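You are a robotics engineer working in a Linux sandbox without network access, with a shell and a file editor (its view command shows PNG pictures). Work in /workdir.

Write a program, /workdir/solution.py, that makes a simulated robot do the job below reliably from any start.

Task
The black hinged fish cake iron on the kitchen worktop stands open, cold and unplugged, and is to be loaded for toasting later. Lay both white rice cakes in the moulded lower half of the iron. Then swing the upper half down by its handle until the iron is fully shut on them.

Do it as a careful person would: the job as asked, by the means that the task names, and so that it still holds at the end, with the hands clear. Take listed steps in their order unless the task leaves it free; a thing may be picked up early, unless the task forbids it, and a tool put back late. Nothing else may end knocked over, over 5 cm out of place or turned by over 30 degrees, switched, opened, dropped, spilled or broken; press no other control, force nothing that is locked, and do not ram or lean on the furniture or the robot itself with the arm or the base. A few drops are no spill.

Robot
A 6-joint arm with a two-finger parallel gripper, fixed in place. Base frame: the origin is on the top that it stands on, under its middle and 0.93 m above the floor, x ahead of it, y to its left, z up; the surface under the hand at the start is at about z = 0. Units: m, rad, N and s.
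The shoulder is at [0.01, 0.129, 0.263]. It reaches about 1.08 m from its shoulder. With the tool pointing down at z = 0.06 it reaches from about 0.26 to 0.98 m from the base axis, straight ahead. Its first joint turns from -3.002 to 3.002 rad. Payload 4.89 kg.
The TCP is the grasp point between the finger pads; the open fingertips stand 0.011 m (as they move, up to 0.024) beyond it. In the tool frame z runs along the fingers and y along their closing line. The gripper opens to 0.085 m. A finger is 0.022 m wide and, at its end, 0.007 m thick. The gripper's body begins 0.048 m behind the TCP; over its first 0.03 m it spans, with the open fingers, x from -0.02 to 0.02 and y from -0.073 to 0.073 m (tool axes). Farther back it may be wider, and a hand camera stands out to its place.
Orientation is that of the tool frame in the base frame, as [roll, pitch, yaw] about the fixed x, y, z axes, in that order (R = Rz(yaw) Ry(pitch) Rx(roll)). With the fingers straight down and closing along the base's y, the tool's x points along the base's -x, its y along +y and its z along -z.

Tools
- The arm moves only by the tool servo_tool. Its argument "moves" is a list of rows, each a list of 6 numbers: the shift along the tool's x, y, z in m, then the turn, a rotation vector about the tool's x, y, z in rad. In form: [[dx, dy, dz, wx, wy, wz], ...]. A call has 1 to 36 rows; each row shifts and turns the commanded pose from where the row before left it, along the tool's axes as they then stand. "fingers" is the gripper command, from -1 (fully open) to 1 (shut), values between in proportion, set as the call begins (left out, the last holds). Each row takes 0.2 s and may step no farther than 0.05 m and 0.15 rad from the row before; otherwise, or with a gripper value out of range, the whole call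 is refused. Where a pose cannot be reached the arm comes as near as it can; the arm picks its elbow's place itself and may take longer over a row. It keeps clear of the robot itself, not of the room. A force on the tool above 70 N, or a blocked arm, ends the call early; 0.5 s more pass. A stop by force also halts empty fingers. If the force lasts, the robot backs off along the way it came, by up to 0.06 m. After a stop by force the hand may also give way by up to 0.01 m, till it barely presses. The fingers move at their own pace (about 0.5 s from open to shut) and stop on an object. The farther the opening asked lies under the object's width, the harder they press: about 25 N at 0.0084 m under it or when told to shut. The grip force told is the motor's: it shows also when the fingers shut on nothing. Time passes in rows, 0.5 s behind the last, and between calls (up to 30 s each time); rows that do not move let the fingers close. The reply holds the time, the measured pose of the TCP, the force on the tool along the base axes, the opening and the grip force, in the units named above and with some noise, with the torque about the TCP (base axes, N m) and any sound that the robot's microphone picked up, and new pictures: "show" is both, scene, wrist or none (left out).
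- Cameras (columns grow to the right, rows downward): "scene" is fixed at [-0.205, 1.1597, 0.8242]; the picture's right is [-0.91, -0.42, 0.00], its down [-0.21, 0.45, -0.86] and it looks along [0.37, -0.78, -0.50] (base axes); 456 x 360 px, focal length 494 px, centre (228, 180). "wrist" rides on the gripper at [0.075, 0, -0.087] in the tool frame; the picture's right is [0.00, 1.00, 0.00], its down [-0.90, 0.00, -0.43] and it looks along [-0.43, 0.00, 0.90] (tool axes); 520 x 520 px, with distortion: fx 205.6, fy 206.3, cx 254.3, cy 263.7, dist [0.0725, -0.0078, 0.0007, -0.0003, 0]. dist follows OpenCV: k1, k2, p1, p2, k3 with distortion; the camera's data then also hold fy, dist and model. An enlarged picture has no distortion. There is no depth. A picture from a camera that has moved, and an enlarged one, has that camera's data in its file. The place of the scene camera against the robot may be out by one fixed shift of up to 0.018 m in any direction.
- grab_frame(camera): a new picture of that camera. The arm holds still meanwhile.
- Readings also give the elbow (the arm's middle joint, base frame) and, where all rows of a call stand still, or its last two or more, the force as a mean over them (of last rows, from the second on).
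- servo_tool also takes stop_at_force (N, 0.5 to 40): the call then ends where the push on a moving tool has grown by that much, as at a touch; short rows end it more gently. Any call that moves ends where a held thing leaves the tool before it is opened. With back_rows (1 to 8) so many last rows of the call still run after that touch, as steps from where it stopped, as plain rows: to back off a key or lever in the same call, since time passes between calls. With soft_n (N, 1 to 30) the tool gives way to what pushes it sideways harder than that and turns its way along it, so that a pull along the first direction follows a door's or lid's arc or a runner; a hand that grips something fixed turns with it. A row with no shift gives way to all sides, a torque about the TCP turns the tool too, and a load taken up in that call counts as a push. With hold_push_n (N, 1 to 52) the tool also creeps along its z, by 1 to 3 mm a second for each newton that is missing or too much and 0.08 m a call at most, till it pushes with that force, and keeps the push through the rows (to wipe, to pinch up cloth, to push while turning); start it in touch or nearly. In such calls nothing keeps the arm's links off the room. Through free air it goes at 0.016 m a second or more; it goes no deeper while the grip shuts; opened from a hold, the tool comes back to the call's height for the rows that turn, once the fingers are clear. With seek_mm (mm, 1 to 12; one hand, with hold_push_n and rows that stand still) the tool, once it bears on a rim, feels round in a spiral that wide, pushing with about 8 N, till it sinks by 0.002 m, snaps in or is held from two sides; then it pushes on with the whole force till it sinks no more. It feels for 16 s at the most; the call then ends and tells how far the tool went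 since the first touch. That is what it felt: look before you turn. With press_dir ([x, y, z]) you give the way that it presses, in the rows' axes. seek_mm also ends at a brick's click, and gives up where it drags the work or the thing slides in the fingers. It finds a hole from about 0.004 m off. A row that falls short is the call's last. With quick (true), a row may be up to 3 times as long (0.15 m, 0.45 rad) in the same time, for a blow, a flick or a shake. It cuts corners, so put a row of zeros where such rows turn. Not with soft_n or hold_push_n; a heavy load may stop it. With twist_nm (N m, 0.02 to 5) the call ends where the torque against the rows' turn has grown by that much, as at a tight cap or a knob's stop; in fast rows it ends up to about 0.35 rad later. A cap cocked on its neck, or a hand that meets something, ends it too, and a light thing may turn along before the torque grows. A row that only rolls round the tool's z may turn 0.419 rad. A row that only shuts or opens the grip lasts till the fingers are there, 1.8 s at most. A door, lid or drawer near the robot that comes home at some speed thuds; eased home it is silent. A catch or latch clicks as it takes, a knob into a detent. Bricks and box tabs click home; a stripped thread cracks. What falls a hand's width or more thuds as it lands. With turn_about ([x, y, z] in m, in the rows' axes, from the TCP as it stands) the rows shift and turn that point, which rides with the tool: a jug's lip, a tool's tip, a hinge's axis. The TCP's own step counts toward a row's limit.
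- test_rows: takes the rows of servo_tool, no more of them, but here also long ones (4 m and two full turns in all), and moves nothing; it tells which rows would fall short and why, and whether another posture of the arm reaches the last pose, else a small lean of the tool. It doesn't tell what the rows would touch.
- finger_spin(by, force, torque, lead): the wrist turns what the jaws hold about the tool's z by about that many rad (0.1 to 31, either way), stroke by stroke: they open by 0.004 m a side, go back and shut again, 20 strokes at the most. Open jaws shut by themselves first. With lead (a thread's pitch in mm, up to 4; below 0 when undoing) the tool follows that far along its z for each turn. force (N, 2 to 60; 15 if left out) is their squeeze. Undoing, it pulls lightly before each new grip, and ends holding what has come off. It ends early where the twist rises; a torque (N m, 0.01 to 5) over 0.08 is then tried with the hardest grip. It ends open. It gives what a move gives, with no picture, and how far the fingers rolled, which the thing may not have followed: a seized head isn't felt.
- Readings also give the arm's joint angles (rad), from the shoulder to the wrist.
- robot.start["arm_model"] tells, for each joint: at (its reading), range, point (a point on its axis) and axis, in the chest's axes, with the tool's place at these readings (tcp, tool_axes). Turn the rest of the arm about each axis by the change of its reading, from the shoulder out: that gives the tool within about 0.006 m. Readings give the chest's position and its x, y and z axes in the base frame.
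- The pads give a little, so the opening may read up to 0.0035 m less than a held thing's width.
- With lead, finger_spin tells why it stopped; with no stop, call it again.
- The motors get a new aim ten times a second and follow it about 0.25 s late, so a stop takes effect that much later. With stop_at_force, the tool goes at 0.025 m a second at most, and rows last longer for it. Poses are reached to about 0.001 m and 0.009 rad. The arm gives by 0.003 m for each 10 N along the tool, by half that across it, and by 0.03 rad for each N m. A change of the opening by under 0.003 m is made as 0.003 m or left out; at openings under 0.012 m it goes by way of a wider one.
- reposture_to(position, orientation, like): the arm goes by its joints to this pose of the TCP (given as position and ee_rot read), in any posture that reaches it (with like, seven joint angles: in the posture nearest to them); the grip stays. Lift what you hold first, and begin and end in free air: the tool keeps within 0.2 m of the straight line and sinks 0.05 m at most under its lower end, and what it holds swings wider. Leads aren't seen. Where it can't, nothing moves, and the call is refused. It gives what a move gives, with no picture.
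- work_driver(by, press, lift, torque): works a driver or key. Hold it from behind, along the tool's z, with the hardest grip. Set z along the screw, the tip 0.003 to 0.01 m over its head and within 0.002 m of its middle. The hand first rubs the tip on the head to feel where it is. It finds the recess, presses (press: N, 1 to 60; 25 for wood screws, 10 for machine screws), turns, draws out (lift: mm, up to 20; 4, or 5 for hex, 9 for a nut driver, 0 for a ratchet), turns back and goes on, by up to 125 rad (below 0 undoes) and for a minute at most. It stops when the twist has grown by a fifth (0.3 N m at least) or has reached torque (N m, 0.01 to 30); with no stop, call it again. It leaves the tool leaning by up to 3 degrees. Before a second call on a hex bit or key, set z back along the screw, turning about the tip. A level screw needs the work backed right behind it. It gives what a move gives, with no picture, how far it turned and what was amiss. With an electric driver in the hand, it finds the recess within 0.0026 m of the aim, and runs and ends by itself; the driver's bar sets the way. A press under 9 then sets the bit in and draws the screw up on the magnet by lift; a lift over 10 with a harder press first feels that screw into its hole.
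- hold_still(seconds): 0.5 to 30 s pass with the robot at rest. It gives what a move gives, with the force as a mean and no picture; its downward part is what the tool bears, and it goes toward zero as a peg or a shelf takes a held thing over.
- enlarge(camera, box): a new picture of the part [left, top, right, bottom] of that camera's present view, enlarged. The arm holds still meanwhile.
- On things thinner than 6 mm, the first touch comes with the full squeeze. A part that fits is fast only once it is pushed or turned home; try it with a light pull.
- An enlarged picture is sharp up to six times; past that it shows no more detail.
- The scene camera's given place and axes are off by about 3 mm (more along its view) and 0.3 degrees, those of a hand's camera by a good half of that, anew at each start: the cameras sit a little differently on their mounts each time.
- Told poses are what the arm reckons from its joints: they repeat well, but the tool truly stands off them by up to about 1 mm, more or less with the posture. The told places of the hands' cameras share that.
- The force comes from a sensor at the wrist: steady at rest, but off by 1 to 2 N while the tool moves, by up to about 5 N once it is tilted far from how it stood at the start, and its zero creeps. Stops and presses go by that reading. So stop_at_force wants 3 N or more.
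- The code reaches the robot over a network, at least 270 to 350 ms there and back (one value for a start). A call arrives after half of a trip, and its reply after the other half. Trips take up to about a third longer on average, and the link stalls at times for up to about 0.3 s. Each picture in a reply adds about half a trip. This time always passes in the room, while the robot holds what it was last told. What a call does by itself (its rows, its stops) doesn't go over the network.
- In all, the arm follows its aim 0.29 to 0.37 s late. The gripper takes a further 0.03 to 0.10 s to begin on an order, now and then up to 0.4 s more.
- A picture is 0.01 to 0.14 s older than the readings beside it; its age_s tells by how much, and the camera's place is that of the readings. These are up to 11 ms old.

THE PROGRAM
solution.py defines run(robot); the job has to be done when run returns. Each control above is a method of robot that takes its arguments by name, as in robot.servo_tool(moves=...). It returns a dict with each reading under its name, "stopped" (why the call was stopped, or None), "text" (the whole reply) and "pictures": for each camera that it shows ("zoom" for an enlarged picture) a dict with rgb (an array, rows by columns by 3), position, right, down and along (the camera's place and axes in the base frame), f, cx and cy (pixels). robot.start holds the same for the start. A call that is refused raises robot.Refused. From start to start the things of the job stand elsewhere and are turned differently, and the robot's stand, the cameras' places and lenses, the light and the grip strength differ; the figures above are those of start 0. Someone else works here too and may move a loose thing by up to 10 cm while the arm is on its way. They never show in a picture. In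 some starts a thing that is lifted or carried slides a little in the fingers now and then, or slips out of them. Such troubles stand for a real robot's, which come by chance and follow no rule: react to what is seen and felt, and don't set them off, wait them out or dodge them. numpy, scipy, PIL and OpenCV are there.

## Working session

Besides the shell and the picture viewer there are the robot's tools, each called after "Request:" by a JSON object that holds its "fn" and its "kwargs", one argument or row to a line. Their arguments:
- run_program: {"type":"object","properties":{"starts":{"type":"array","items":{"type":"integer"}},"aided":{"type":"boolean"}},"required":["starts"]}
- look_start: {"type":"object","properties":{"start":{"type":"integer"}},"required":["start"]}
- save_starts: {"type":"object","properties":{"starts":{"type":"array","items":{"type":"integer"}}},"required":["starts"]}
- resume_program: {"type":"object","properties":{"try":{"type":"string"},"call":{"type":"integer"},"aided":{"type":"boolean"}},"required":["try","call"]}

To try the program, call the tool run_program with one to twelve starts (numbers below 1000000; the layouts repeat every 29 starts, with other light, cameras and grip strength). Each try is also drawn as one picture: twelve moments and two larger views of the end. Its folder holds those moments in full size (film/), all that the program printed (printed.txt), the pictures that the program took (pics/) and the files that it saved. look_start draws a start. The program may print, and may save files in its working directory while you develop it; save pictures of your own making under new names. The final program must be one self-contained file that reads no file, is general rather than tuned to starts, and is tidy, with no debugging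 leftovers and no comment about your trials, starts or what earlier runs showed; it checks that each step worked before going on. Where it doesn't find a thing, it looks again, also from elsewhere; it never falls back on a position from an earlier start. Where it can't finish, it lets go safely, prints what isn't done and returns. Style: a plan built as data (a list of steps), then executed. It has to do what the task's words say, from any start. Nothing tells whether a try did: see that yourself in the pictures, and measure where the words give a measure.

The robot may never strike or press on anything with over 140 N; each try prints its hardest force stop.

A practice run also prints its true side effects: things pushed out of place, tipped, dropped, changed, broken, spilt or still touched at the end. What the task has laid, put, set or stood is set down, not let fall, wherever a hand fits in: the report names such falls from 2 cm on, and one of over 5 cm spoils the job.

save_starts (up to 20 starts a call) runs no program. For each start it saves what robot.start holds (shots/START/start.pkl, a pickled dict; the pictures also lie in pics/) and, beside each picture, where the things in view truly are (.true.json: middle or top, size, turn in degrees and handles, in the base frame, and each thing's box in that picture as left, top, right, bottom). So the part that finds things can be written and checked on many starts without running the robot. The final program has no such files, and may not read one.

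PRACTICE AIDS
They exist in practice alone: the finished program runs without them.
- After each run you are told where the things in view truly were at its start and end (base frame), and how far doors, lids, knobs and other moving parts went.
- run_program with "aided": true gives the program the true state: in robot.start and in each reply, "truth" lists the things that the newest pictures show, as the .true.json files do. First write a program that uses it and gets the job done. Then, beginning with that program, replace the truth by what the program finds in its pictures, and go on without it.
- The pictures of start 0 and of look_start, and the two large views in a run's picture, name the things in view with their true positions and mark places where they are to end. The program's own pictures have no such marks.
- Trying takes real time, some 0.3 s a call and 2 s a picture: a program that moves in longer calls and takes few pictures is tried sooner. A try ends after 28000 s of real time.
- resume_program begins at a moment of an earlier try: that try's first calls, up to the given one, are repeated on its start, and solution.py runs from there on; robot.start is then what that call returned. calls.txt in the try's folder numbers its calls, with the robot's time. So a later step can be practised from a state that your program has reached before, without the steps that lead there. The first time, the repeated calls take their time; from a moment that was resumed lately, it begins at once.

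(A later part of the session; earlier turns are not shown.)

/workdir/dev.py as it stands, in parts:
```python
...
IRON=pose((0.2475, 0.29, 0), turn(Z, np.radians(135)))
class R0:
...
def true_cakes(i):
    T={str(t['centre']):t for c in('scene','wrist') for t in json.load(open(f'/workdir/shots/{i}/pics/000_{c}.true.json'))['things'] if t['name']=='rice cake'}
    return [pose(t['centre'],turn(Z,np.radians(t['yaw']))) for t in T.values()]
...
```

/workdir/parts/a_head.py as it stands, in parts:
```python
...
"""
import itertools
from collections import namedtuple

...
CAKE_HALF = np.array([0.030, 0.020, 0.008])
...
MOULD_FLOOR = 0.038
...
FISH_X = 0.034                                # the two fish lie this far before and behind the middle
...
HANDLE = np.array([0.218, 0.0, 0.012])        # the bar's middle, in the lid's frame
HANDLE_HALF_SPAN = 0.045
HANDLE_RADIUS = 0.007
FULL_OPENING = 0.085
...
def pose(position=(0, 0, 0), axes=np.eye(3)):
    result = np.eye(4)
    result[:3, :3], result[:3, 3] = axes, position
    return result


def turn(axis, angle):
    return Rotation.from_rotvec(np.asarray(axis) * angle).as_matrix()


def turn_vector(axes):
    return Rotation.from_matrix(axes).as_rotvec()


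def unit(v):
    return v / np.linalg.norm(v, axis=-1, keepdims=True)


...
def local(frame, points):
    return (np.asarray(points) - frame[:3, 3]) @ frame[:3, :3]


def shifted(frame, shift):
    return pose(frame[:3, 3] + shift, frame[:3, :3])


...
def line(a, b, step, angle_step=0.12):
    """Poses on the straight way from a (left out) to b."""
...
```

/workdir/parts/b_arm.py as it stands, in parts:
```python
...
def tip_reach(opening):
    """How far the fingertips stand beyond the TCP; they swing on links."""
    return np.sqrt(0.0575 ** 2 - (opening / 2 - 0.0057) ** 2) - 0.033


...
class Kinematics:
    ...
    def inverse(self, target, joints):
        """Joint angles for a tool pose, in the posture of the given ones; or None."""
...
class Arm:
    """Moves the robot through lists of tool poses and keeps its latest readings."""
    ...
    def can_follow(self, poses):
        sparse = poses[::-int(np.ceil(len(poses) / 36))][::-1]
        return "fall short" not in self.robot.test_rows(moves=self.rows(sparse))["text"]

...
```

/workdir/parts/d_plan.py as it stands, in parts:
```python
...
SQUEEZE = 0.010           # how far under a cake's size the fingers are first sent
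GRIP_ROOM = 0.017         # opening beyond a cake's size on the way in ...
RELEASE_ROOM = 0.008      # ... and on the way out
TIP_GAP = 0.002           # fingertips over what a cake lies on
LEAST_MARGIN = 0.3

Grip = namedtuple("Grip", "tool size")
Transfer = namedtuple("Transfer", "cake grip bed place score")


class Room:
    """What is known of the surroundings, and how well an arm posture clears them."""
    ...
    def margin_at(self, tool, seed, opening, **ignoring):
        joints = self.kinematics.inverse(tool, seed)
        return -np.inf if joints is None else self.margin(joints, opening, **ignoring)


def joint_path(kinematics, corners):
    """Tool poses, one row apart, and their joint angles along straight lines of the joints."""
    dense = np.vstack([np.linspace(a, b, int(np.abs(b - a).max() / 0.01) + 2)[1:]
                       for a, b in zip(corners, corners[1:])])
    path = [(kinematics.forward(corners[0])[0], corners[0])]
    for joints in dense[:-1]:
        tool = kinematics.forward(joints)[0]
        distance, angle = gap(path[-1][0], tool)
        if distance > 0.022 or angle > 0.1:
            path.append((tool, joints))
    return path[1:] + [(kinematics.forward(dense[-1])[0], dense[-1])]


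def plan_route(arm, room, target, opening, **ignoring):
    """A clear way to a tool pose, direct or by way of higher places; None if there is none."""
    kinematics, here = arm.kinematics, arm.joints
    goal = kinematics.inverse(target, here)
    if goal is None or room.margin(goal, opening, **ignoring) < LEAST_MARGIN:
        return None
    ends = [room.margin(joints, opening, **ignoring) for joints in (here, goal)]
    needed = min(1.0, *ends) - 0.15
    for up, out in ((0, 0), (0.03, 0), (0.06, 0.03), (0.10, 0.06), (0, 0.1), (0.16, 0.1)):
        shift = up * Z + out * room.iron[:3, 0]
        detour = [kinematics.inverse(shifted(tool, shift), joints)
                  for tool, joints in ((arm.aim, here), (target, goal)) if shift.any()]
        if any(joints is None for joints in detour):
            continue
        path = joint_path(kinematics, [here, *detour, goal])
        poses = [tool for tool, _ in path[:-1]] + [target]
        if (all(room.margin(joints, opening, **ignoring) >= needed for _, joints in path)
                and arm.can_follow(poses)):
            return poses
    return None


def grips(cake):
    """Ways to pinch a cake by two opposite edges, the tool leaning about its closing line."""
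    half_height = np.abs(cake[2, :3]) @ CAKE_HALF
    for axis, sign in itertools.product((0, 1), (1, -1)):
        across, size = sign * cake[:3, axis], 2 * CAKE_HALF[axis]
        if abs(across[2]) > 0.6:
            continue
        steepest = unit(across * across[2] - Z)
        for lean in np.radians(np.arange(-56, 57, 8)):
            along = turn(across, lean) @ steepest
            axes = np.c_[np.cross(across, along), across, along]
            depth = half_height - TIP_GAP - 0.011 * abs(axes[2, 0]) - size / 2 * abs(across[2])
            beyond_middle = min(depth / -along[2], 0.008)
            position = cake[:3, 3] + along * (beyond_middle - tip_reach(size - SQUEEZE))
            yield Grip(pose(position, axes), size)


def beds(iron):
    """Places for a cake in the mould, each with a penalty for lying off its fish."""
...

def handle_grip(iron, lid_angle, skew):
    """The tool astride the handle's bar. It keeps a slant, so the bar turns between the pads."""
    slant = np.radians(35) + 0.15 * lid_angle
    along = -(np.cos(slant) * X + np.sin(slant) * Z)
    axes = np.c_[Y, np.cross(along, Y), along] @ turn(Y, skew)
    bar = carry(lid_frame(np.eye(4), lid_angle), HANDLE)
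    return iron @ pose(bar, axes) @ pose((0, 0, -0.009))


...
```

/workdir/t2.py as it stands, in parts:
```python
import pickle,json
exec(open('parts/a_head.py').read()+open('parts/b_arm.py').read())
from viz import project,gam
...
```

View /workdir/start0/pics/000_scene.png

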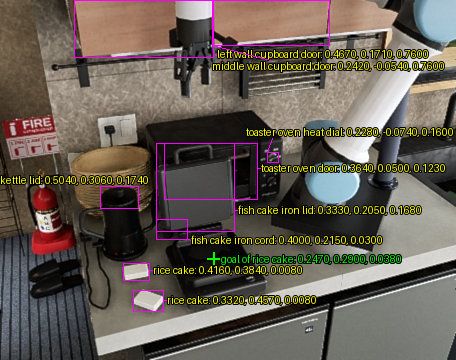

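View /workdir/start0/pics/000_wrist.png

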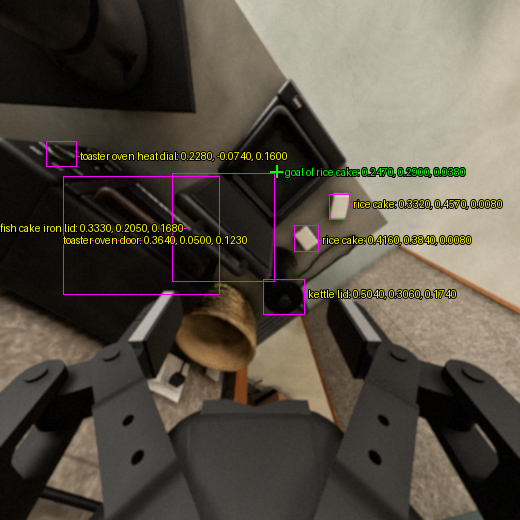

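```bash
cd /workdir; cat t4.py; cat t7.py; cat mont.py; ls runs/006_start0 runs/006_start0/pics runs/005_start0; cat shots/0/pics/000_wrist.true.json | head -c 2500
```

```text
import pickle,json,time
exec(''.join(open('parts/'+f).read() for f in('a_head.py','b_arm.py','d_plan.py')))
np.set_printoptions(precision=2,suppress=True,linewidth=200)
S=pickle.load(open('shots/0/start.pkl','rb'));K=Kinematics(S)
room=Room(K);room.iron = pose((0.2475, 0.29, 0), turn(Z, np.radians(135)));room.lid_angle=np.radians(100)
class C:
    def distance(s,p):
        r=np.hypot(p[:,0]-0.504,p[:,1]-0.306)-0.066
        return np.hypot(np.maximum(r,0),np.maximum(p[:,2]-0.2,0))+np.minimum(np.maximum(r,p[:,2]-0.2),0)
room.clutter=C()
seed=np.array([0.82,0.12,1.96,2.08,1.57,1.6])
def best(c,rolls):
    m=-9
    for g in grips(c):
        if lean_of(g.tool)>np.radians(50): continue
        for r in rolls:
            mid=np.linalg.inv(g.tool)@c
            T=g.tool@pose(mid[:3,3])@pose(axes=turn(X,np.radians(r)))@pose(-mid[:3,3])
            m=max(m,room.margin_at(T,seed,g.size+GRIP_ROOM,without=c))
    return m
for name,p,yaw in(('11',(0.387,0.363),-142),('6',(0.409,0.38),150),('20',(0.331,0.409),111),('3',(0.388,0.384),-28)):
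    c=pose((*p,0.008),turn(Z,np.radians(yaw)));print(name,best(c,[0]),best(c,[-8,8]),best(c,[-14,14]))
for x in(-0.07,-0.05,-0.02,0.02,0.06):
  for y in(-0.135,-0.15,-0.18,-0.22,-0.26):
    r=[]
    for yaw in(0,30,60,90,120,150):
        c=room.iron@pose((x,y,0.008),turn(Z,np.radians(yaw)));r.append(f"{best(c,[0]):.1f}/{best(c,[-10,10]):.1f}")
    print(x,y,' '.join(r))
from dev import *
VERB[0]=True
sh=pickle.load(open('runs/005_start0/explore1.pkl','rb'))
V={}
for n,p,pp,R in sh:
    v=View(p,wrist_body(p) if n!='s' else np.zeros((0,4)));V[n]=v
    t=time.time();print(n,local(IRON,v.eye));r=iron_by_marks(v,IRON[:3,3]+[.01,.01,0]);print('   ->',None if r is None else err(r),round(time.time()-t,1))
for ns in ('a','b','c','d','e','f','cd','ad','cf'):
    a,s=lid_angle_in([V[n] for n in ns],IRON);print(ns,np.degrees(a),s)
for ns in('a','d','ad','f'):
    t=time.time();c=find_cakes([V[n] for n in ns],IRON,np.radians(100),IRON[:3,3],0.45);print(ns,[(x[:3,3],np.degrees(np.arctan2(x[1,0],x[0,0])).round(1),x[2,2].round(3)) for x in c],time.time()-t)
import pickle,numpy as np,cv2
for cam,n,cols in(('scene',12,4),('wrist',12,4)):
  for p,ids in enumerate((range(0,12),range(12,24))):
    ims=[]
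    for i in ids:
        s=pickle.load(open(f'shots/{i}/start.pkl','rb'))
        im=s['pictures'][cam]['rgb'][:,:,::-1].copy()
        cv2.putText(im,str(i),(5,20),0,0.7,(0,255,255),2)
        ims.append(im)
    cv2.imwrite(f'my/m_{cam}{p}.png',np.vstack([np.hstack(ims[k:k+cols]) for k in range(0,n,cols)]))
runs/005_start0:
calls.txt
explore1.pkl
film
film.png
pics
printed.txt
solution.py

runs/006_start0:
calls.txt
film
film.png
log.txt
pics
printed.txt
solution.py

runs/006_start0/pics:
000_scene.json
000_scene.png
000_wrist.json
000_wrist.png
006_wrist.json
006_wrist.png
010_wrist.json
010_wrist.png
013_wrist.json
013_wrist.png
019_wrist.json
019_wrist.png
024_scene.json
024_scene.png
024_wrist.json
024_wrist.png
025_scene.json
025_scene.png
025_wrist.json
025_wrist.png
026_zoom.json
026_zoom.png
027_wrist.json
027_wrist.png
028_zoom.json
028_zoom.png
031_wrist.json
031_wrist.png
032_wrist.json
032_wrist.png
034_wrist.json
034_wrist.png
035_wrist.json
035_wrist.png
037_wrist.json
037_wrist.png
038_wrist.json
038_wrist.png
040_zoom.json
040_zoom.png
044_wrist.json
044_wrist.png
046_zoom.json
046_zoom.png
048_wrist.json
048_wrist.png
049_zoom.json
049_zoom.png
{"time_s": 0.0, "things": [{"name": "rice cake", "centre": [0.332, 0.457, 0.008], "size": [0.06, 0.04, 0.016], "yaw": 180.0, "tilt": 0, "foot_top_z": [0.0, 0.016], "box": [329, 194, 349, 219]}, {"name": "fish cake iron", "top": [0.247, 0.29, 0.038], "size": [0.14, 0.14], "yaw": -135.0}, {"name": "rice cake", "centre": [0.416, 0.384, 0.008], "size": [0.06, 0.04, 0.016], "yaw": 41.0, "tilt": 0, "foot_top_z": [0.0, 0.016], "box": [294, 225, 318, 251]}, {"name": "fish cake iron lid", "centre": [0.333, 0.205, 0.168], "handles": [[0.35, 0.187, 0.285]], "moves": "turns", "axis": [0.71, 0.71, 0.0], "pivot": [0.315, 0.223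, 0.07], "now": 100.0, "shut_open": [0.0, 100.0], "box": [172, 173, 274, 281]}, {"name": "left wall cupboard door", "centre": [0.467, 0.171, 0.76], "handles": [[0.39, 0.094, 0.521]], "moves": "turns", "axis": [0.0, 0.0, -1.0], "pivot": [0.572, 0.288, -0.93], "now": 0.0, "shut_open": [0.0, 92.0]}, {"name": "kettle lid", "centre": [0.504, 0.306, 0.174], "size": [0.094, 0.094, 0.027], "yaw": -135.0, "tilt": 0, "foot_top_z": [0.161, 0.188], "box": [263, 279, 304, 314]}, {"name": "toaster oven door", "centre": [0.364, 0.05, 0.123], "handles": [[0.341, 0.072, 0.195]], "moves": "turns", "axis": [-0.71, -0.71, 0.0], "pivot": [0.334, 0.021, 0.036], "now": -0.0, "shut_open": [0.0, 88.0], "box": [63, 176, 219, 294]}, {"name": "middle wall cupboard door", "centre": [0.242, -0.054, 0.76], "handles": [[0.165, -0.131, 0.521]], "moves": "turns", "axis": [0.0, 0.0, -1.0], "pivot": [0.347, 0.063, -0.93], "now": 0.0, "shut_open": [0.0, 92.0]}, {"name": "toaster oven heat dial", "centre": [0.228, -0.074, 0.16], "handles": [[0.224, -0.07, 0.16]], "moves": "turns", "axis": [0.71, -0.71, 0.0], "pivot": [0.234, -0.08, 0.16], "now": 0.0, "shut_open": [0.0, 210.0], "box": [46, 141, 76, 166]}, {"name": "fish cake iron cord", "centre": [0.4, 0.215, 0.03], "corners": [[0.44, 0.21, 0.051], [0.414, 0.267, 0.049], [0.322, 0.216, 0.02], [0.367, 0.181, 0.01]], "top_z": 0.059}]}
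```

```bash
cd /workdir; python -c "
import cv2,numpy as np
n=['006_wrist','010_wrist','013_wrist','019_wrist','024_wrist','027_wrist','038_wrist','044_wrist','048_wrist']
ims=[cv2.putText((255*(cv2.imread(f'runs/006_start0/pics/{k}.png')/255)**0.7).astype(np.uint8),k,(5,20),0,0.7,(0,255,255),2) for k in n]
cv2.imwrite('my/m6.png',np.vstack([np.hstack(ims[i:i+3]) for i in(0,3,6)]))
"
```

```text
(no output)
```

View /workdir/my/m6.png

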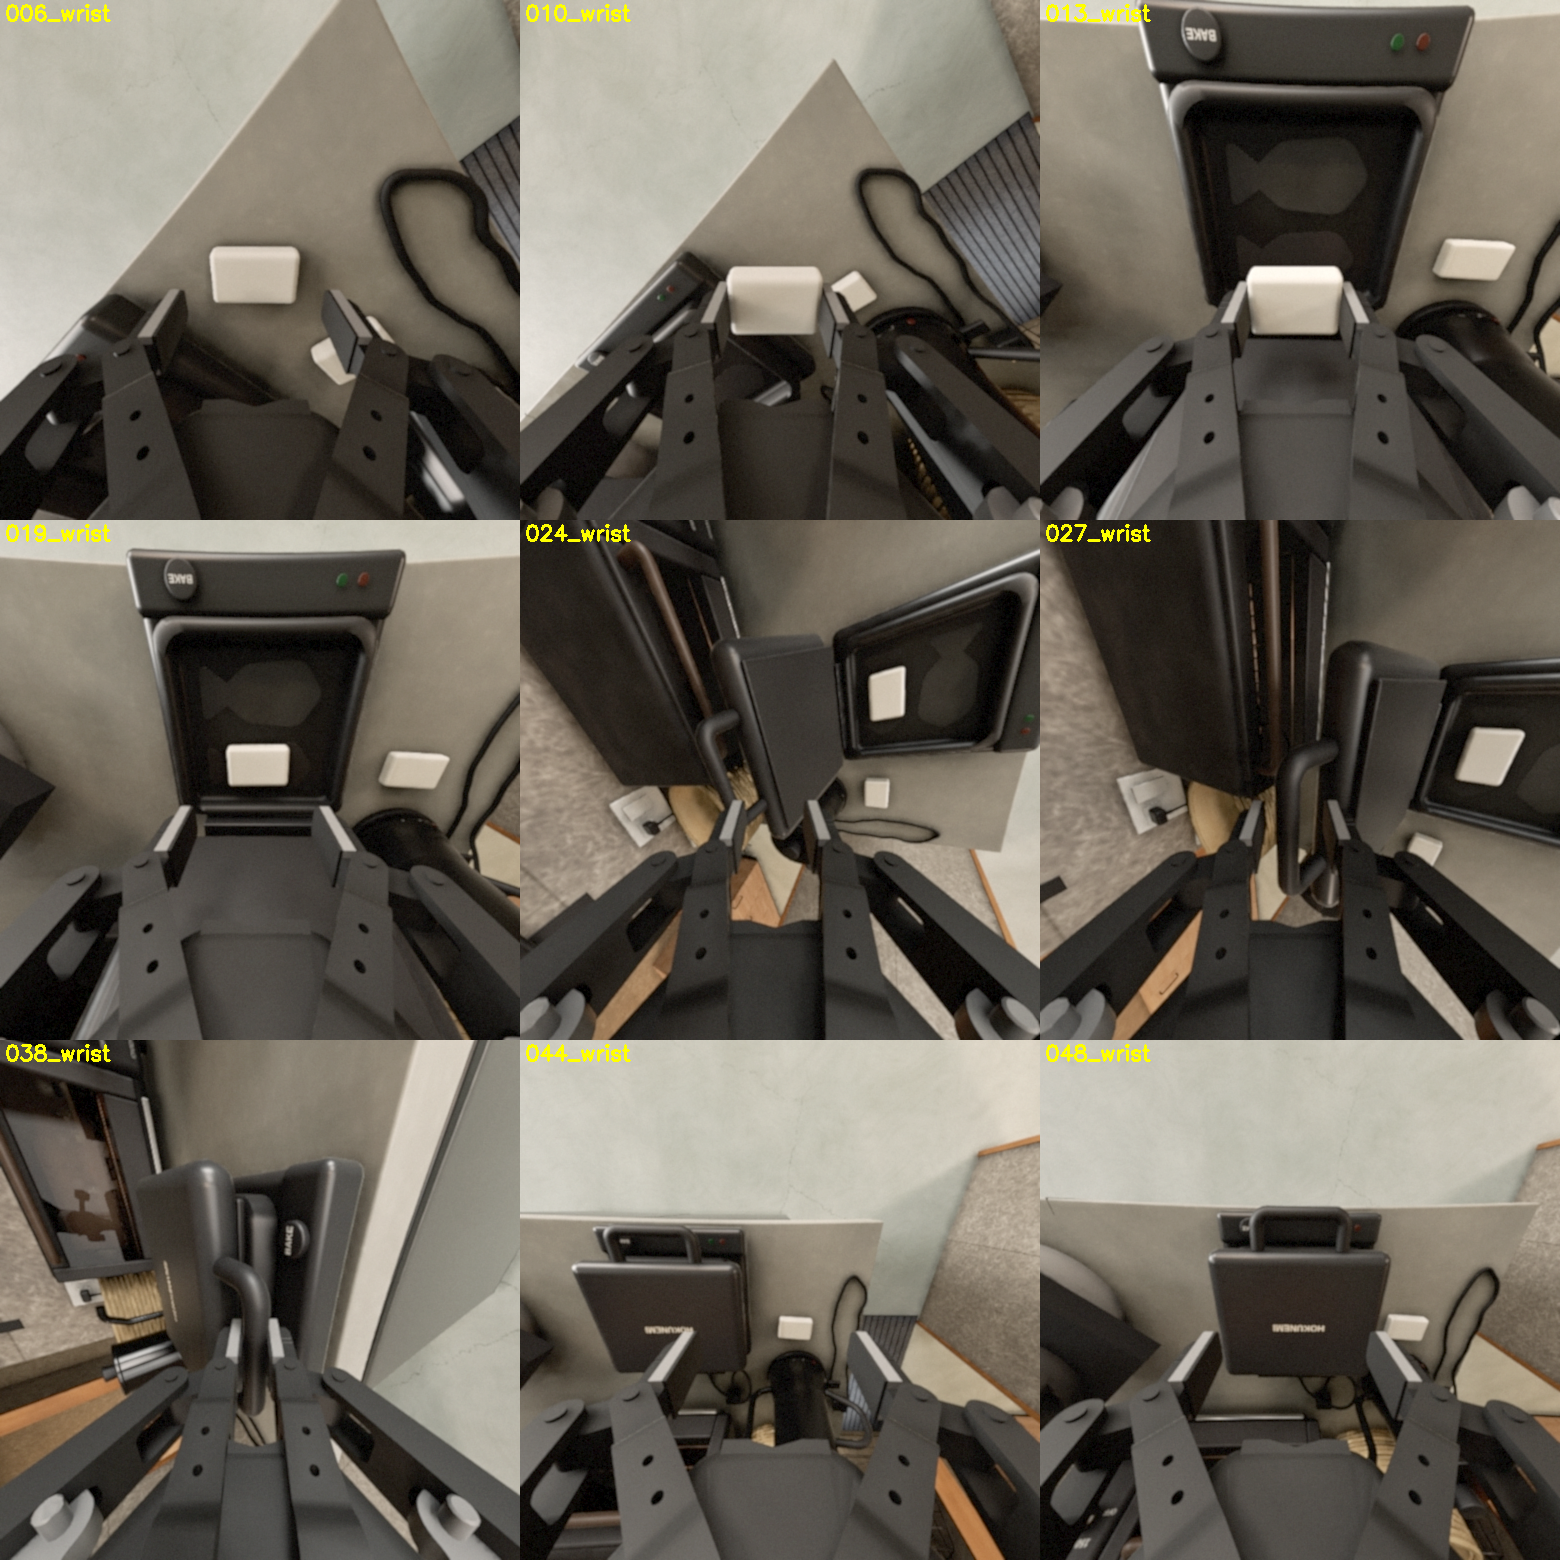

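```bash
cd /workdir; python - <<'E'
import re
s=open('parts/d_plan.py').read()
a=s.index('def plan_route'); b=s.index('def handle_grip')
new='''def plan_route(arm, room, target, opening, **ignoring):
    """A clear way to a tool pose, direct or by way of higher places; None if there is none."""
    kinematics, here = arm.kinematics, arm.joints
    goal = kinematics.inverse(target, here)
    if goal is None or room.margin(goal, opening, **ignoring) < LEAST_MARGIN:
        return None
    for up, out in ((0, 0), (0.015, 0), (0.03, 0), (0, 0.03), (0.06, 0.03), (0.10, 0.06), (0.16, 0.1)):
        shift = up * Z + out * room.iron[:3, 0]
        detour = [kinematics.inverse(shifted(tool, shift), joints)
                  for tool, joints in ((arm.aim, here), (target, goal)) if shift.any()]
        if any(joints is None for joints in detour):
            continue
        path = joint_path(kinematics, [here, *detour, goal])
        margins = np.array([room.margin(joints, opening, **ignoring) for _, joints in path])
        needed = np.minimum(np.maximum.accumulate(margins), min(margins[-1], 1.0)) - 0.15
        poses = [tool for tool, _ in path[1:-1]] + [target]
        if (margins >= needed).all() and arm.can_follow(poses):
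            return poses
    return None


def lean_of(tool):
    return np.arccos(np.clip(-tool[2, 2], -1, 1))


def grips(cake):
    """Ways to pinch a cake by two opposite edges.

    The tool may lean about its closing line. Where room is short it may also come
    a little rolled or twisted: the cake then lines up with the pads as they close.
    """
    middle, half_height = cake[:3, 3], np.abs(cake[2, :3]) @ CAKE_HALF
    for axis, sign in itertools.product((0, 1), (1, -1)):
        across, size = sign * cake[:3, axis], 2 * CAKE_HALF[axis]
        if abs(across[2]) > 0.6:
            continue
        down = unit(across * across[2] - Z)
        for lean, (roll, twist) in itertools.product(np.radians(np.arange(-56, 57, 8)), np.radians(ASKEW)):
            along = turn(across, lean) @ down
            square = np.c_[np.cross(across, along), across, along]
            askew = turn(down, twist) @ turn(np.cross(across, down), roll)
            axes = askew @ square
            tips = 0.011 * abs(axes[2, 0]) + (size / 2 + 0.002) * abs(axes[2, 1])
            beyond_middle = min((half_height - TIP_GAP - tips) / -axes[2, 2], 0.008)
            tool = pose(middle, axes) @ pose((0, 0, beyond_middle - tip_reach(size - SQUEEZE)))
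            opening = min(size + GRIP_ROOM + 0.025 * abs(twist), FULL_OPENING)
            cost = 0.75 * lean_of(tool) ** 2 + (14 + 300 * (size - 0.04)) * roll ** 2 + 4 * twist ** 2
            if lean_of(tool) < MOST_LEAN:
                yield Grip(tool, size, opening, np.linalg.inv(tool) @ pose(middle, askew @ cake[:3, :3]), cost)


def placings(iron, load, side):
    """Tool poses that lay a held cake on the front (side 1) or rear (-1) fish, the best first."""
    found = []
    for x, askew, over in itertools.product((FISH_X, 0.027), range(0, 360, 15), (0, np.pi)):
        off_line = min(askew % 180, -askew % 180)
        bed = iron @ pose((side * x, 0, MOULD_FLOOR + CAKE_HALF[2]),
                          turn(Z, np.radians(90 + askew)) @ turn(X, over))
        tool = bed @ np.linalg.inv(load)
        cost = 0.75 * lean_of(tool) ** 2 + 20 * (FISH_X - x) + 1.2 * np.sqrt(off_line / 90)
        if lean_of(tool) < MOST_LEAN:
            found.append(Placing(tool, bed, cost))
    return sorted(found, key=lambda placing: placing.cost)


def reward(margin):
    """What a margin is worth against the costs of awkward poses; zero where it is ample."""
    return -np.inf if margin < LEAST_MARGIN else -2.2 * max(1.1 - margin, 0) ** 1.5


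def best_placing(room, seed, cake, grip, side, to_beat=-np.inf):
    """The best clear placing for a cake in this grip, and its score."""
    best = None
    for placing in placings(room.iron, grip.load, side):
        if -placing.cost <= to_beat:
            break
        score = -placing.cost
        for up in (0, CARRY_HEIGHT - MOULD_FLOOR):
            margin = room.margin_at(shifted(placing.tool, up * Z), seed, grip.size + RELEASE_ROOM,
                                    without=cake, load=grip.load)
            score = min(score, reward(margin) - placing.cost)
            if score <= to_beat:
                break
        else:
            best, to_beat = placing, score
    return best, to_beat


def best_transfer(room, seed, cake, side):
    best = Transfer(cake, None, side, None, -np.inf)
    for grip in sorted(grips(cake), key=lambda grip: grip.cost):
        score = -grip.cost
        for up in (0, 0.035, 0.07):
            if score > best.score:
                margin = room.margin_at(shifted(grip.tool, up * Z), seed, grip.opening, without=cake)
                score = min(score, reward(margin) - grip.cost)
        if score > best.score:
            placing, more = best_placing(room, seed, cake, grip, side, best.score - score)
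            if placing is not None:
                best = Transfer(cake, grip, side, placing.bed, score + more)
    return best


def next_transfer(room, seed, cakes):
    """The transfer to begin with, so that all these cakes come off best; None if none is clear."""
    best, best_score = None, -np.inf
    for (first, *others), side in itertools.product(itertools.permutations(cakes), (-1, 1)):
        transfer = best_transfer(room, seed, first, side)
        if transfer.score > best_score:
            later = copy.copy(room)
            later.cakes = [transfer.bed if cake is first else cake for cake in room.cakes]
            score = transfer.score + sum(max(best_transfer(later, seed, cake, -side).score, -9)
                                         for cake in others)
            if score > best_score:
                best, best_score = transfer, score
    return best


'''
s=s[:a]+new+s[b:]
s=s.replace('''LEAST_MARGIN = 0.3

Grip = namedtuple("Grip", "tool size")
Transfer = namedtuple("Transfer", "cake grip bed place score")
''','''CARRY_HEIGHT = 0.080      # of a carried cake's underside
LEAST_MARGIN = 0.3
MOST_LEAN = np.radians(60)
ASKEW = [(0, 0), (6, 0), (-6, 0), (12, 0), (-12, 0), (0, 15), (0, -15),
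         (6, 15), (6, -15), (-6, 15), (-6, -15)]       # roll and twist of a grip, in degrees

Grip = namedtuple("Grip", "tool size opening load cost")     # load: the cake in the tool's frame
Placing = namedtuple("Placing", "tool bed cost")
Transfer = namedtuple("Transfer", "cake grip side bed score")
''')
s=s.replace("    return path[1:] + [(kinematics","    return path + [(kinematics")
open('parts/d_plan.py','w').write(s)
h=open('parts/a_head.py').read()
h=h.replace("import itertools\n","import copy\nimport itertools\n").replace("HANDLE_HALF_SPAN = 0.045\n","")
open('parts/a_head.py','w').write(h)
E
cat > t8.py <<'E'
from dev import *
class C:
    def distance(s,p):
        r=np.hypot(p[:,0]-0.504,p[:,1]-0.306)-0.066
        return np.hypot(np.maximum(r,0),np.maximum(p[:,2]-0.2,0))+np.minimum(np.maximum(r,p[:,2]-0.2),0)
seed=np.array([0.82,0.12,1.96,2.08,1.57,1.6])
def desc(room,t):
    g=t.grip;c=t.cake
    m=min(room.margin_at(shifted(g.tool,u*Z),seed,g.opening,without=c) for u in(0,.035,.07))
    P=t.bed@np.linalg.inv(g.load);m2=min(room.margin_at(shifted(P,u*Z),seed,g.size+RELEASE_ROOM,without=c,load=g.load) for u in (0,.042))
    d=turn_vector((g.tool@g.load)[:3,:3]@c[:3,:3].T)
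    b=np.linalg.inv(IRON)@t.bed
    return f"at {local(IRON,c[:3,3])[:2].round(3)} size {g.size} lean {np.degrees(lean_of(g.tool)):.0f} roll {np.degrees(np.hypot(*d[:2])):.0f} tw {np.degrees(d[2]):.0f} m {m:.2f}/{m2:.2f} bed {b[0,3]:.3f} {np.degrees(np.arctan2(b[1,0],b[0,0])):.0f} s {t.score:.2f}"
if __name__=='__main__':
  for i in map(int,sys.argv[1:]) if sys.argv[1:] else range(29):
    K=Arm(R0(i)).kinematics
    room=Room(K);room.iron=IRON;room.lid_angle=np.radians(100);room.clutter=C();room.cakes=true_cakes(i)
    t0=time.time();t=next_transfer(room,seed,room.cakes);dt=time.time()-t0
    if t is None: print(i,'NONE');continue
    s=desc(room,t)
    o=[c for c in room.cakes if c is not t.cake];room.cakes=o+[t.bed]
    t2=next_transfer(room,seed,o)
    print(i,f'{dt:.1f}s',s,'|',desc(room,t2) if t2 else 'NONE',flush=True)
E
python t8.py
```

```text
0 8.5s at [ 0.058 -0.178] size 0.06 lean 16 roll 0 tw 0 m 2.45/1.10 bed 0.034 90 s -0.12 | at [-0.053 -0.186] size 0.06 lean 32 roll 6 tw 0 m 0.97/1.38 bed -0.034 -90 s -0.80
1 26.6s at [ 0.07 -0.15] size 0.04 lean 17 roll 6 tw 0 m 2.12/1.05 bed 0.027 -60 s -1.13 | at [-0.02  -0.181] size 0.06 lean 32 roll 6 tw -0 m 0.84/1.38 bed -0.034 90 s -0.98
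2 18.6s at [-0.036 -0.201] size 0.04 lean 32 roll 0 tw 0 m 1.84/1.10 bed -0.027 135 s -1.46 | at [ 0.106 -0.204] size 0.06 lean 16 roll 0 tw 0 m 2.55/1.02 bed 0.034 -90 s -0.17
3 6.5s at [ 0.065 -0.176] size 0.06 lean 16 roll 0 tw -0 m 2.55/1.10 bed 0.034 90 s -0.12 | at [-0.033 -0.166] size 0.06 lean 32 roll 6 tw 0 m 1.05/1.38 bed -0.034 -90 s -0.72
4 8.3s at [ 0.005 -0.178] size 0.06 lean 32 roll 0 tw 0 m 1.87/1.18 bed -0.034 90 s -0.47 | at [ 0.087 -0.277] size 0.06 lean 16 roll 0 tw -0 m 2.55/1.10 bed 0.034 -90 s -0.12
5 17.1s at [ 0.1   -0.252] size 0.06 lean 16 roll 0 tw -0 m 2.55/1.10 bed 0.034 -90 s -0.12 | at [ 0.005 -0.192] size 0.06 lean 32 roll 6 tw -0 m 1.38/1.38 bed -0.034 90 s -0.69
6 14.7s at [-0.051 -0.178] size 0.06 lean 32 roll 0 tw 15 m 0.70/1.18 bed -0.034 90 s -1.30 | at [ 0.109 -0.221] size 0.06 lean 16 roll 0 tw 0 m 2.55/1.10 bed 0.034 -90 s -0.12
7 22.9s at [ 0.036 -0.156] size 0.04 lean 24 roll 0 tw -0 m 1.89/1.11 bed -0.027 -135 s -1.25 | at [ 0.085 -0.234] size 0.06 lean 16 roll 0 tw 0 m 2.55/1.02 bed 0.034 90 s -0.17
8 10.8s at [-0.01  -0.155] size 0.06 lean 32 roll 0 tw 0 m 1.04/1.18 bed -0.034 -90 s -0.50 | at [ 0.092 -0.272] size 0.06 lean 16 roll 0 tw 0 m 2.55/1.10 bed 0.034 90 s -0.12
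9 10.1s at [ 0.023 -0.145] size 0.06 lean 32 roll 0 tw 0 m 1.13/1.18 bed -0.034 90 s -0.47 | at [ 0.09  -0.248] size 0.06 lean 16 roll 0 tw 0 m 2.55/1.10 bed 0.034 90 s -0.12
10 12.3s at [-0.007 -0.164] size 0.06 lean 32 roll 0 tw 0 m 1.50/1.18 bed -0.034 90 s -0.47 | at [ 0.074 -0.157] size 0.06 lean 17 roll 6 tw -15 m 1.09/1.19 bed 0.034 -90 s -0.62
11 6.4s at [-0.047 -0.15 ] size 0.06 lean 40 roll 6 tw -15 m 0.77/1.15 bed -0.034 90 s -1.65 | at [ 0.085 -0.15 ] size 0.06 lean 16 roll 0 tw 0 m 1.82/1.10 bed 0.034 90 s -0.12
12 15.8s at [-0.035 -0.188] size 0.04 lean 25 roll 6 tw -0 m 1.12/1.11 bed -0.027 -135 s -1.41 | at [ 0.065 -0.151] size 0.06 lean 16 roll 0 tw -0 m 0.89/1.02 bed 0.034 -90 s -0.38
13 8.2s at [ 0.014 -0.188] size 0.06 lean 32 roll 0 tw 0 m 1.90/1.18 bed -0.034 -90 s -0.47 | at [ 0.101 -0.2  ] size 0.06 lean 16 roll 0 tw 0 m 2.55/1.10 bed 0.034 -90 s -0.12
Still running in the background as job /tmp/bash_jobs.1000/3f8db3ea39f6 (pid 1744).
```

```bash
cat /tmp/bash_jobs.1000/3f8db3ea39f6/stdout | tail -15; top -bn1 | head -12
```

```text
0 8.5s at [ 0.058 -0.178] size 0.06 lean 16 roll 0 tw 0 m 2.45/1.10 bed 0.034 90 s -0.12 | at [-0.053 -0.186] size 0.06 lean 32 roll 6 tw 0 m 0.97/1.38 bed -0.034 -90 s -0.80
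1 26.6s at [ 0.07 -0.15] size 0.04 lean 17 roll 6 tw 0 m 2.12/1.05 bed 0.027 -60 s -1.13 | at [-0.02  -0.181] size 0.06 lean 32 roll 6 tw -0 m 0.84/1.38 bed -0.034 90 s -0.98
2 18.6s at [-0.036 -0.201] size 0.04 lean 32 roll 0 tw 0 m 1.84/1.10 bed -0.027 135 s -1.46 | at [ 0.106 -0.204] size 0.06 lean 16 roll 0 tw 0 m 2.55/1.02 bed 0.034 -90 s -0.17
3 6.5s at [ 0.065 -0.176] size 0.06 lean 16 roll 0 tw -0 m 2.55/1.10 bed 0.034 90 s -0.12 | at [-0.033 -0.166] size 0.06 lean 32 roll 6 tw 0 m 1.05/1.38 bed -0.034 -90 s -0.72
4 8.3s at [ 0.005 -0.178] size 0.06 lean 32 roll 0 tw 0 m 1.87/1.18 bed -0.034 90 s -0.47 | at [ 0.087 -0.277] size 0.06 lean 16 roll 0 tw -0 m 2.55/1.10 bed 0.034 -90 s -0.12
5 17.1s at [ 0.1   -0.252] size 0.06 lean 16 roll 0 tw -0 m 2.55/1.10 bed 0.034 -90 s -0.12 | at [ 0.005 -0.192] size 0.06 lean 32 roll 6 tw -0 m 1.38/1.38 bed -0.034 90 s -0.69
6 14.7s at [-0.051 -0.178] size 0.06 lean 32 roll 0 tw 15 m 0.70/1.18 bed -0.034 90 s -1.30 | at [ 0.109 -0.221] size 0.06 lean 16 roll 0 tw 0 m 2.55/1.10 bed 0.034 -90 s -0.12
7 22.9s at [ 0.036 -0.156] size 0.04 lean 24 roll 0 tw -0 m 1.89/1.11 bed -0.027 -135 s -1.25 | at [ 0.085 -0.234] size 0.06 lean 16 roll 0 tw 0 m 2.55/1.02 bed 0.034 90 s -0.17
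8 10.8s at [-0.01  -0.155] size 0.06 lean 32 roll 0 tw 0 m 1.04/1.18 bed -0.034 -90 s -0.50 | at [ 0.092 -0.272] size 0.06 lean 16 roll 0 tw 0 m 2.55/1.10 bed 0.034 90 s -0.12
9 10.1s at [ 0.023 -0.145] size 0.06 lean 32 roll 0 tw 0 m 1.13/1.18 bed -0.034 90 s -0.47 | at [ 0.09  -0.248] size 0.06 lean 16 roll 0 tw 0 m 2.55/1.10 bed 0.034 90 s -0.12
10 12.3s at [-0.007 -0.164] size 0.06 lean 32 roll 0 tw 0 m 1.50/1.18 bed -0.034 90 s -0.47 | at [ 0.074 -0.157] size 0.06 lean 17 roll 6 tw -15 m 1.09/1.19 bed 0.034 -90 s -0.62
11 6.4s at [-0.047 -0.15 ] size 0.06 lean 40 roll 6 tw -15 m 0.77/1.15 bed -0.034 90 s -1.65 | at [ 0.085 -0.15 ] size 0.06 lean 16 roll 0 tw 0 m 1.82/1.10 bed 0.034 90 s -0.12
12 15.8s at [-0.035 -0.188] size 0.04 lean 25 roll 6 tw -0 m 1.12/1.11 bed -0.027 -135 s -1.41 | at [ 0.065 -0.151] size 0.06 lean 16 roll 0 tw -0 m 0.89/1.02 bed 0.034 -90 s -0.38
13 8.2s at [ 0.014 -0.188] size 0.06 lean 32 roll 0 tw 0 m 1.90/1.18 bed -0.034 -90 s -0.47 | at [ 0.101 -0.2  ] size 0.06 lean 16 roll 0 tw 0 m 2.55/1.10 bed 0.034 -90 s -0.12
top - 00:36:39 up 51 min,  0 users,  load average: 1.01, 0.93, 0.64
Tasks: 82 total, 2 running, 80 sleep, 0 d-sleep, 0 stopped, 0 zombie
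%Cpu(s): 48.8 us,  2.3 sy,  0.0 ni, 46.5 id,  0.0 wa,  0.0 hi,  0.0 si,  2.3 st 
MiB Mem :   3984.7 total,   3780.5 free,    279.3 used,     94.7 buff/cache     
MiB Swap:      0.0 total,      0.0 free,      0.0 used.   3705.5 avail Mem 

  PID USER      PR  NI    VIRT    RES    SHR S  %CPU  %MEM     TIME+ COMMAND
 1748 agent     20   0  475624  86492  44660 R  91.2   2.1   9:53.00 python3.13
  704 root      20   0       0      0      0 I   4.8   0.0   0:08.95 kdamond.0
    1 root      10 -10   65080  12864   9960 S   0.0   0.3   0:08.51 process_a+
    2 root      20   0       0      0      0 S   0.0   0.0   0:00.00 kthreadd
    3 root      20   0       0      0      0 S   0.0   0.0   0:00.00 pool_work+
```

```bash
kill -- -$(cat /tmp/bash_jobs.1000/3f8db3ea39f6/pid); cd /workdir; python -c "
from dev import *
print([ (local(IRON,c[:3,3]),c[2,2]) for c in true_cakes(14)])"; timeout 60 python -X faulthandler -c "
import faulthandler,sys;faulthandler.dump_traceback_later(45,exit=True);sys.argv=['t8.py','14'];exec(open('t8.py').read())" 2>&1 | tail -20
```

```text
[(array([ 0.0308, -0.1545,  0.008 ]), np.float64(1.0000000000000002)), (array([ 0.093 , -0.2733,  0.008 ]), np.float64(1.0))]
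Timeout (0:00:45)!
Thread 0x00007fd105d20780 (most recent call first):
  File "<string>", line 172 in inverse
  File "<string>", line 691 in margin_at
  File "<string>", line 786 in best_placing
  File "<string>", line 805 in best_transfer
  File "<string>", line 815 in next_transfer
  File "<string>", line 22 in <module>
  File "<string>", line 2 in <module>
```

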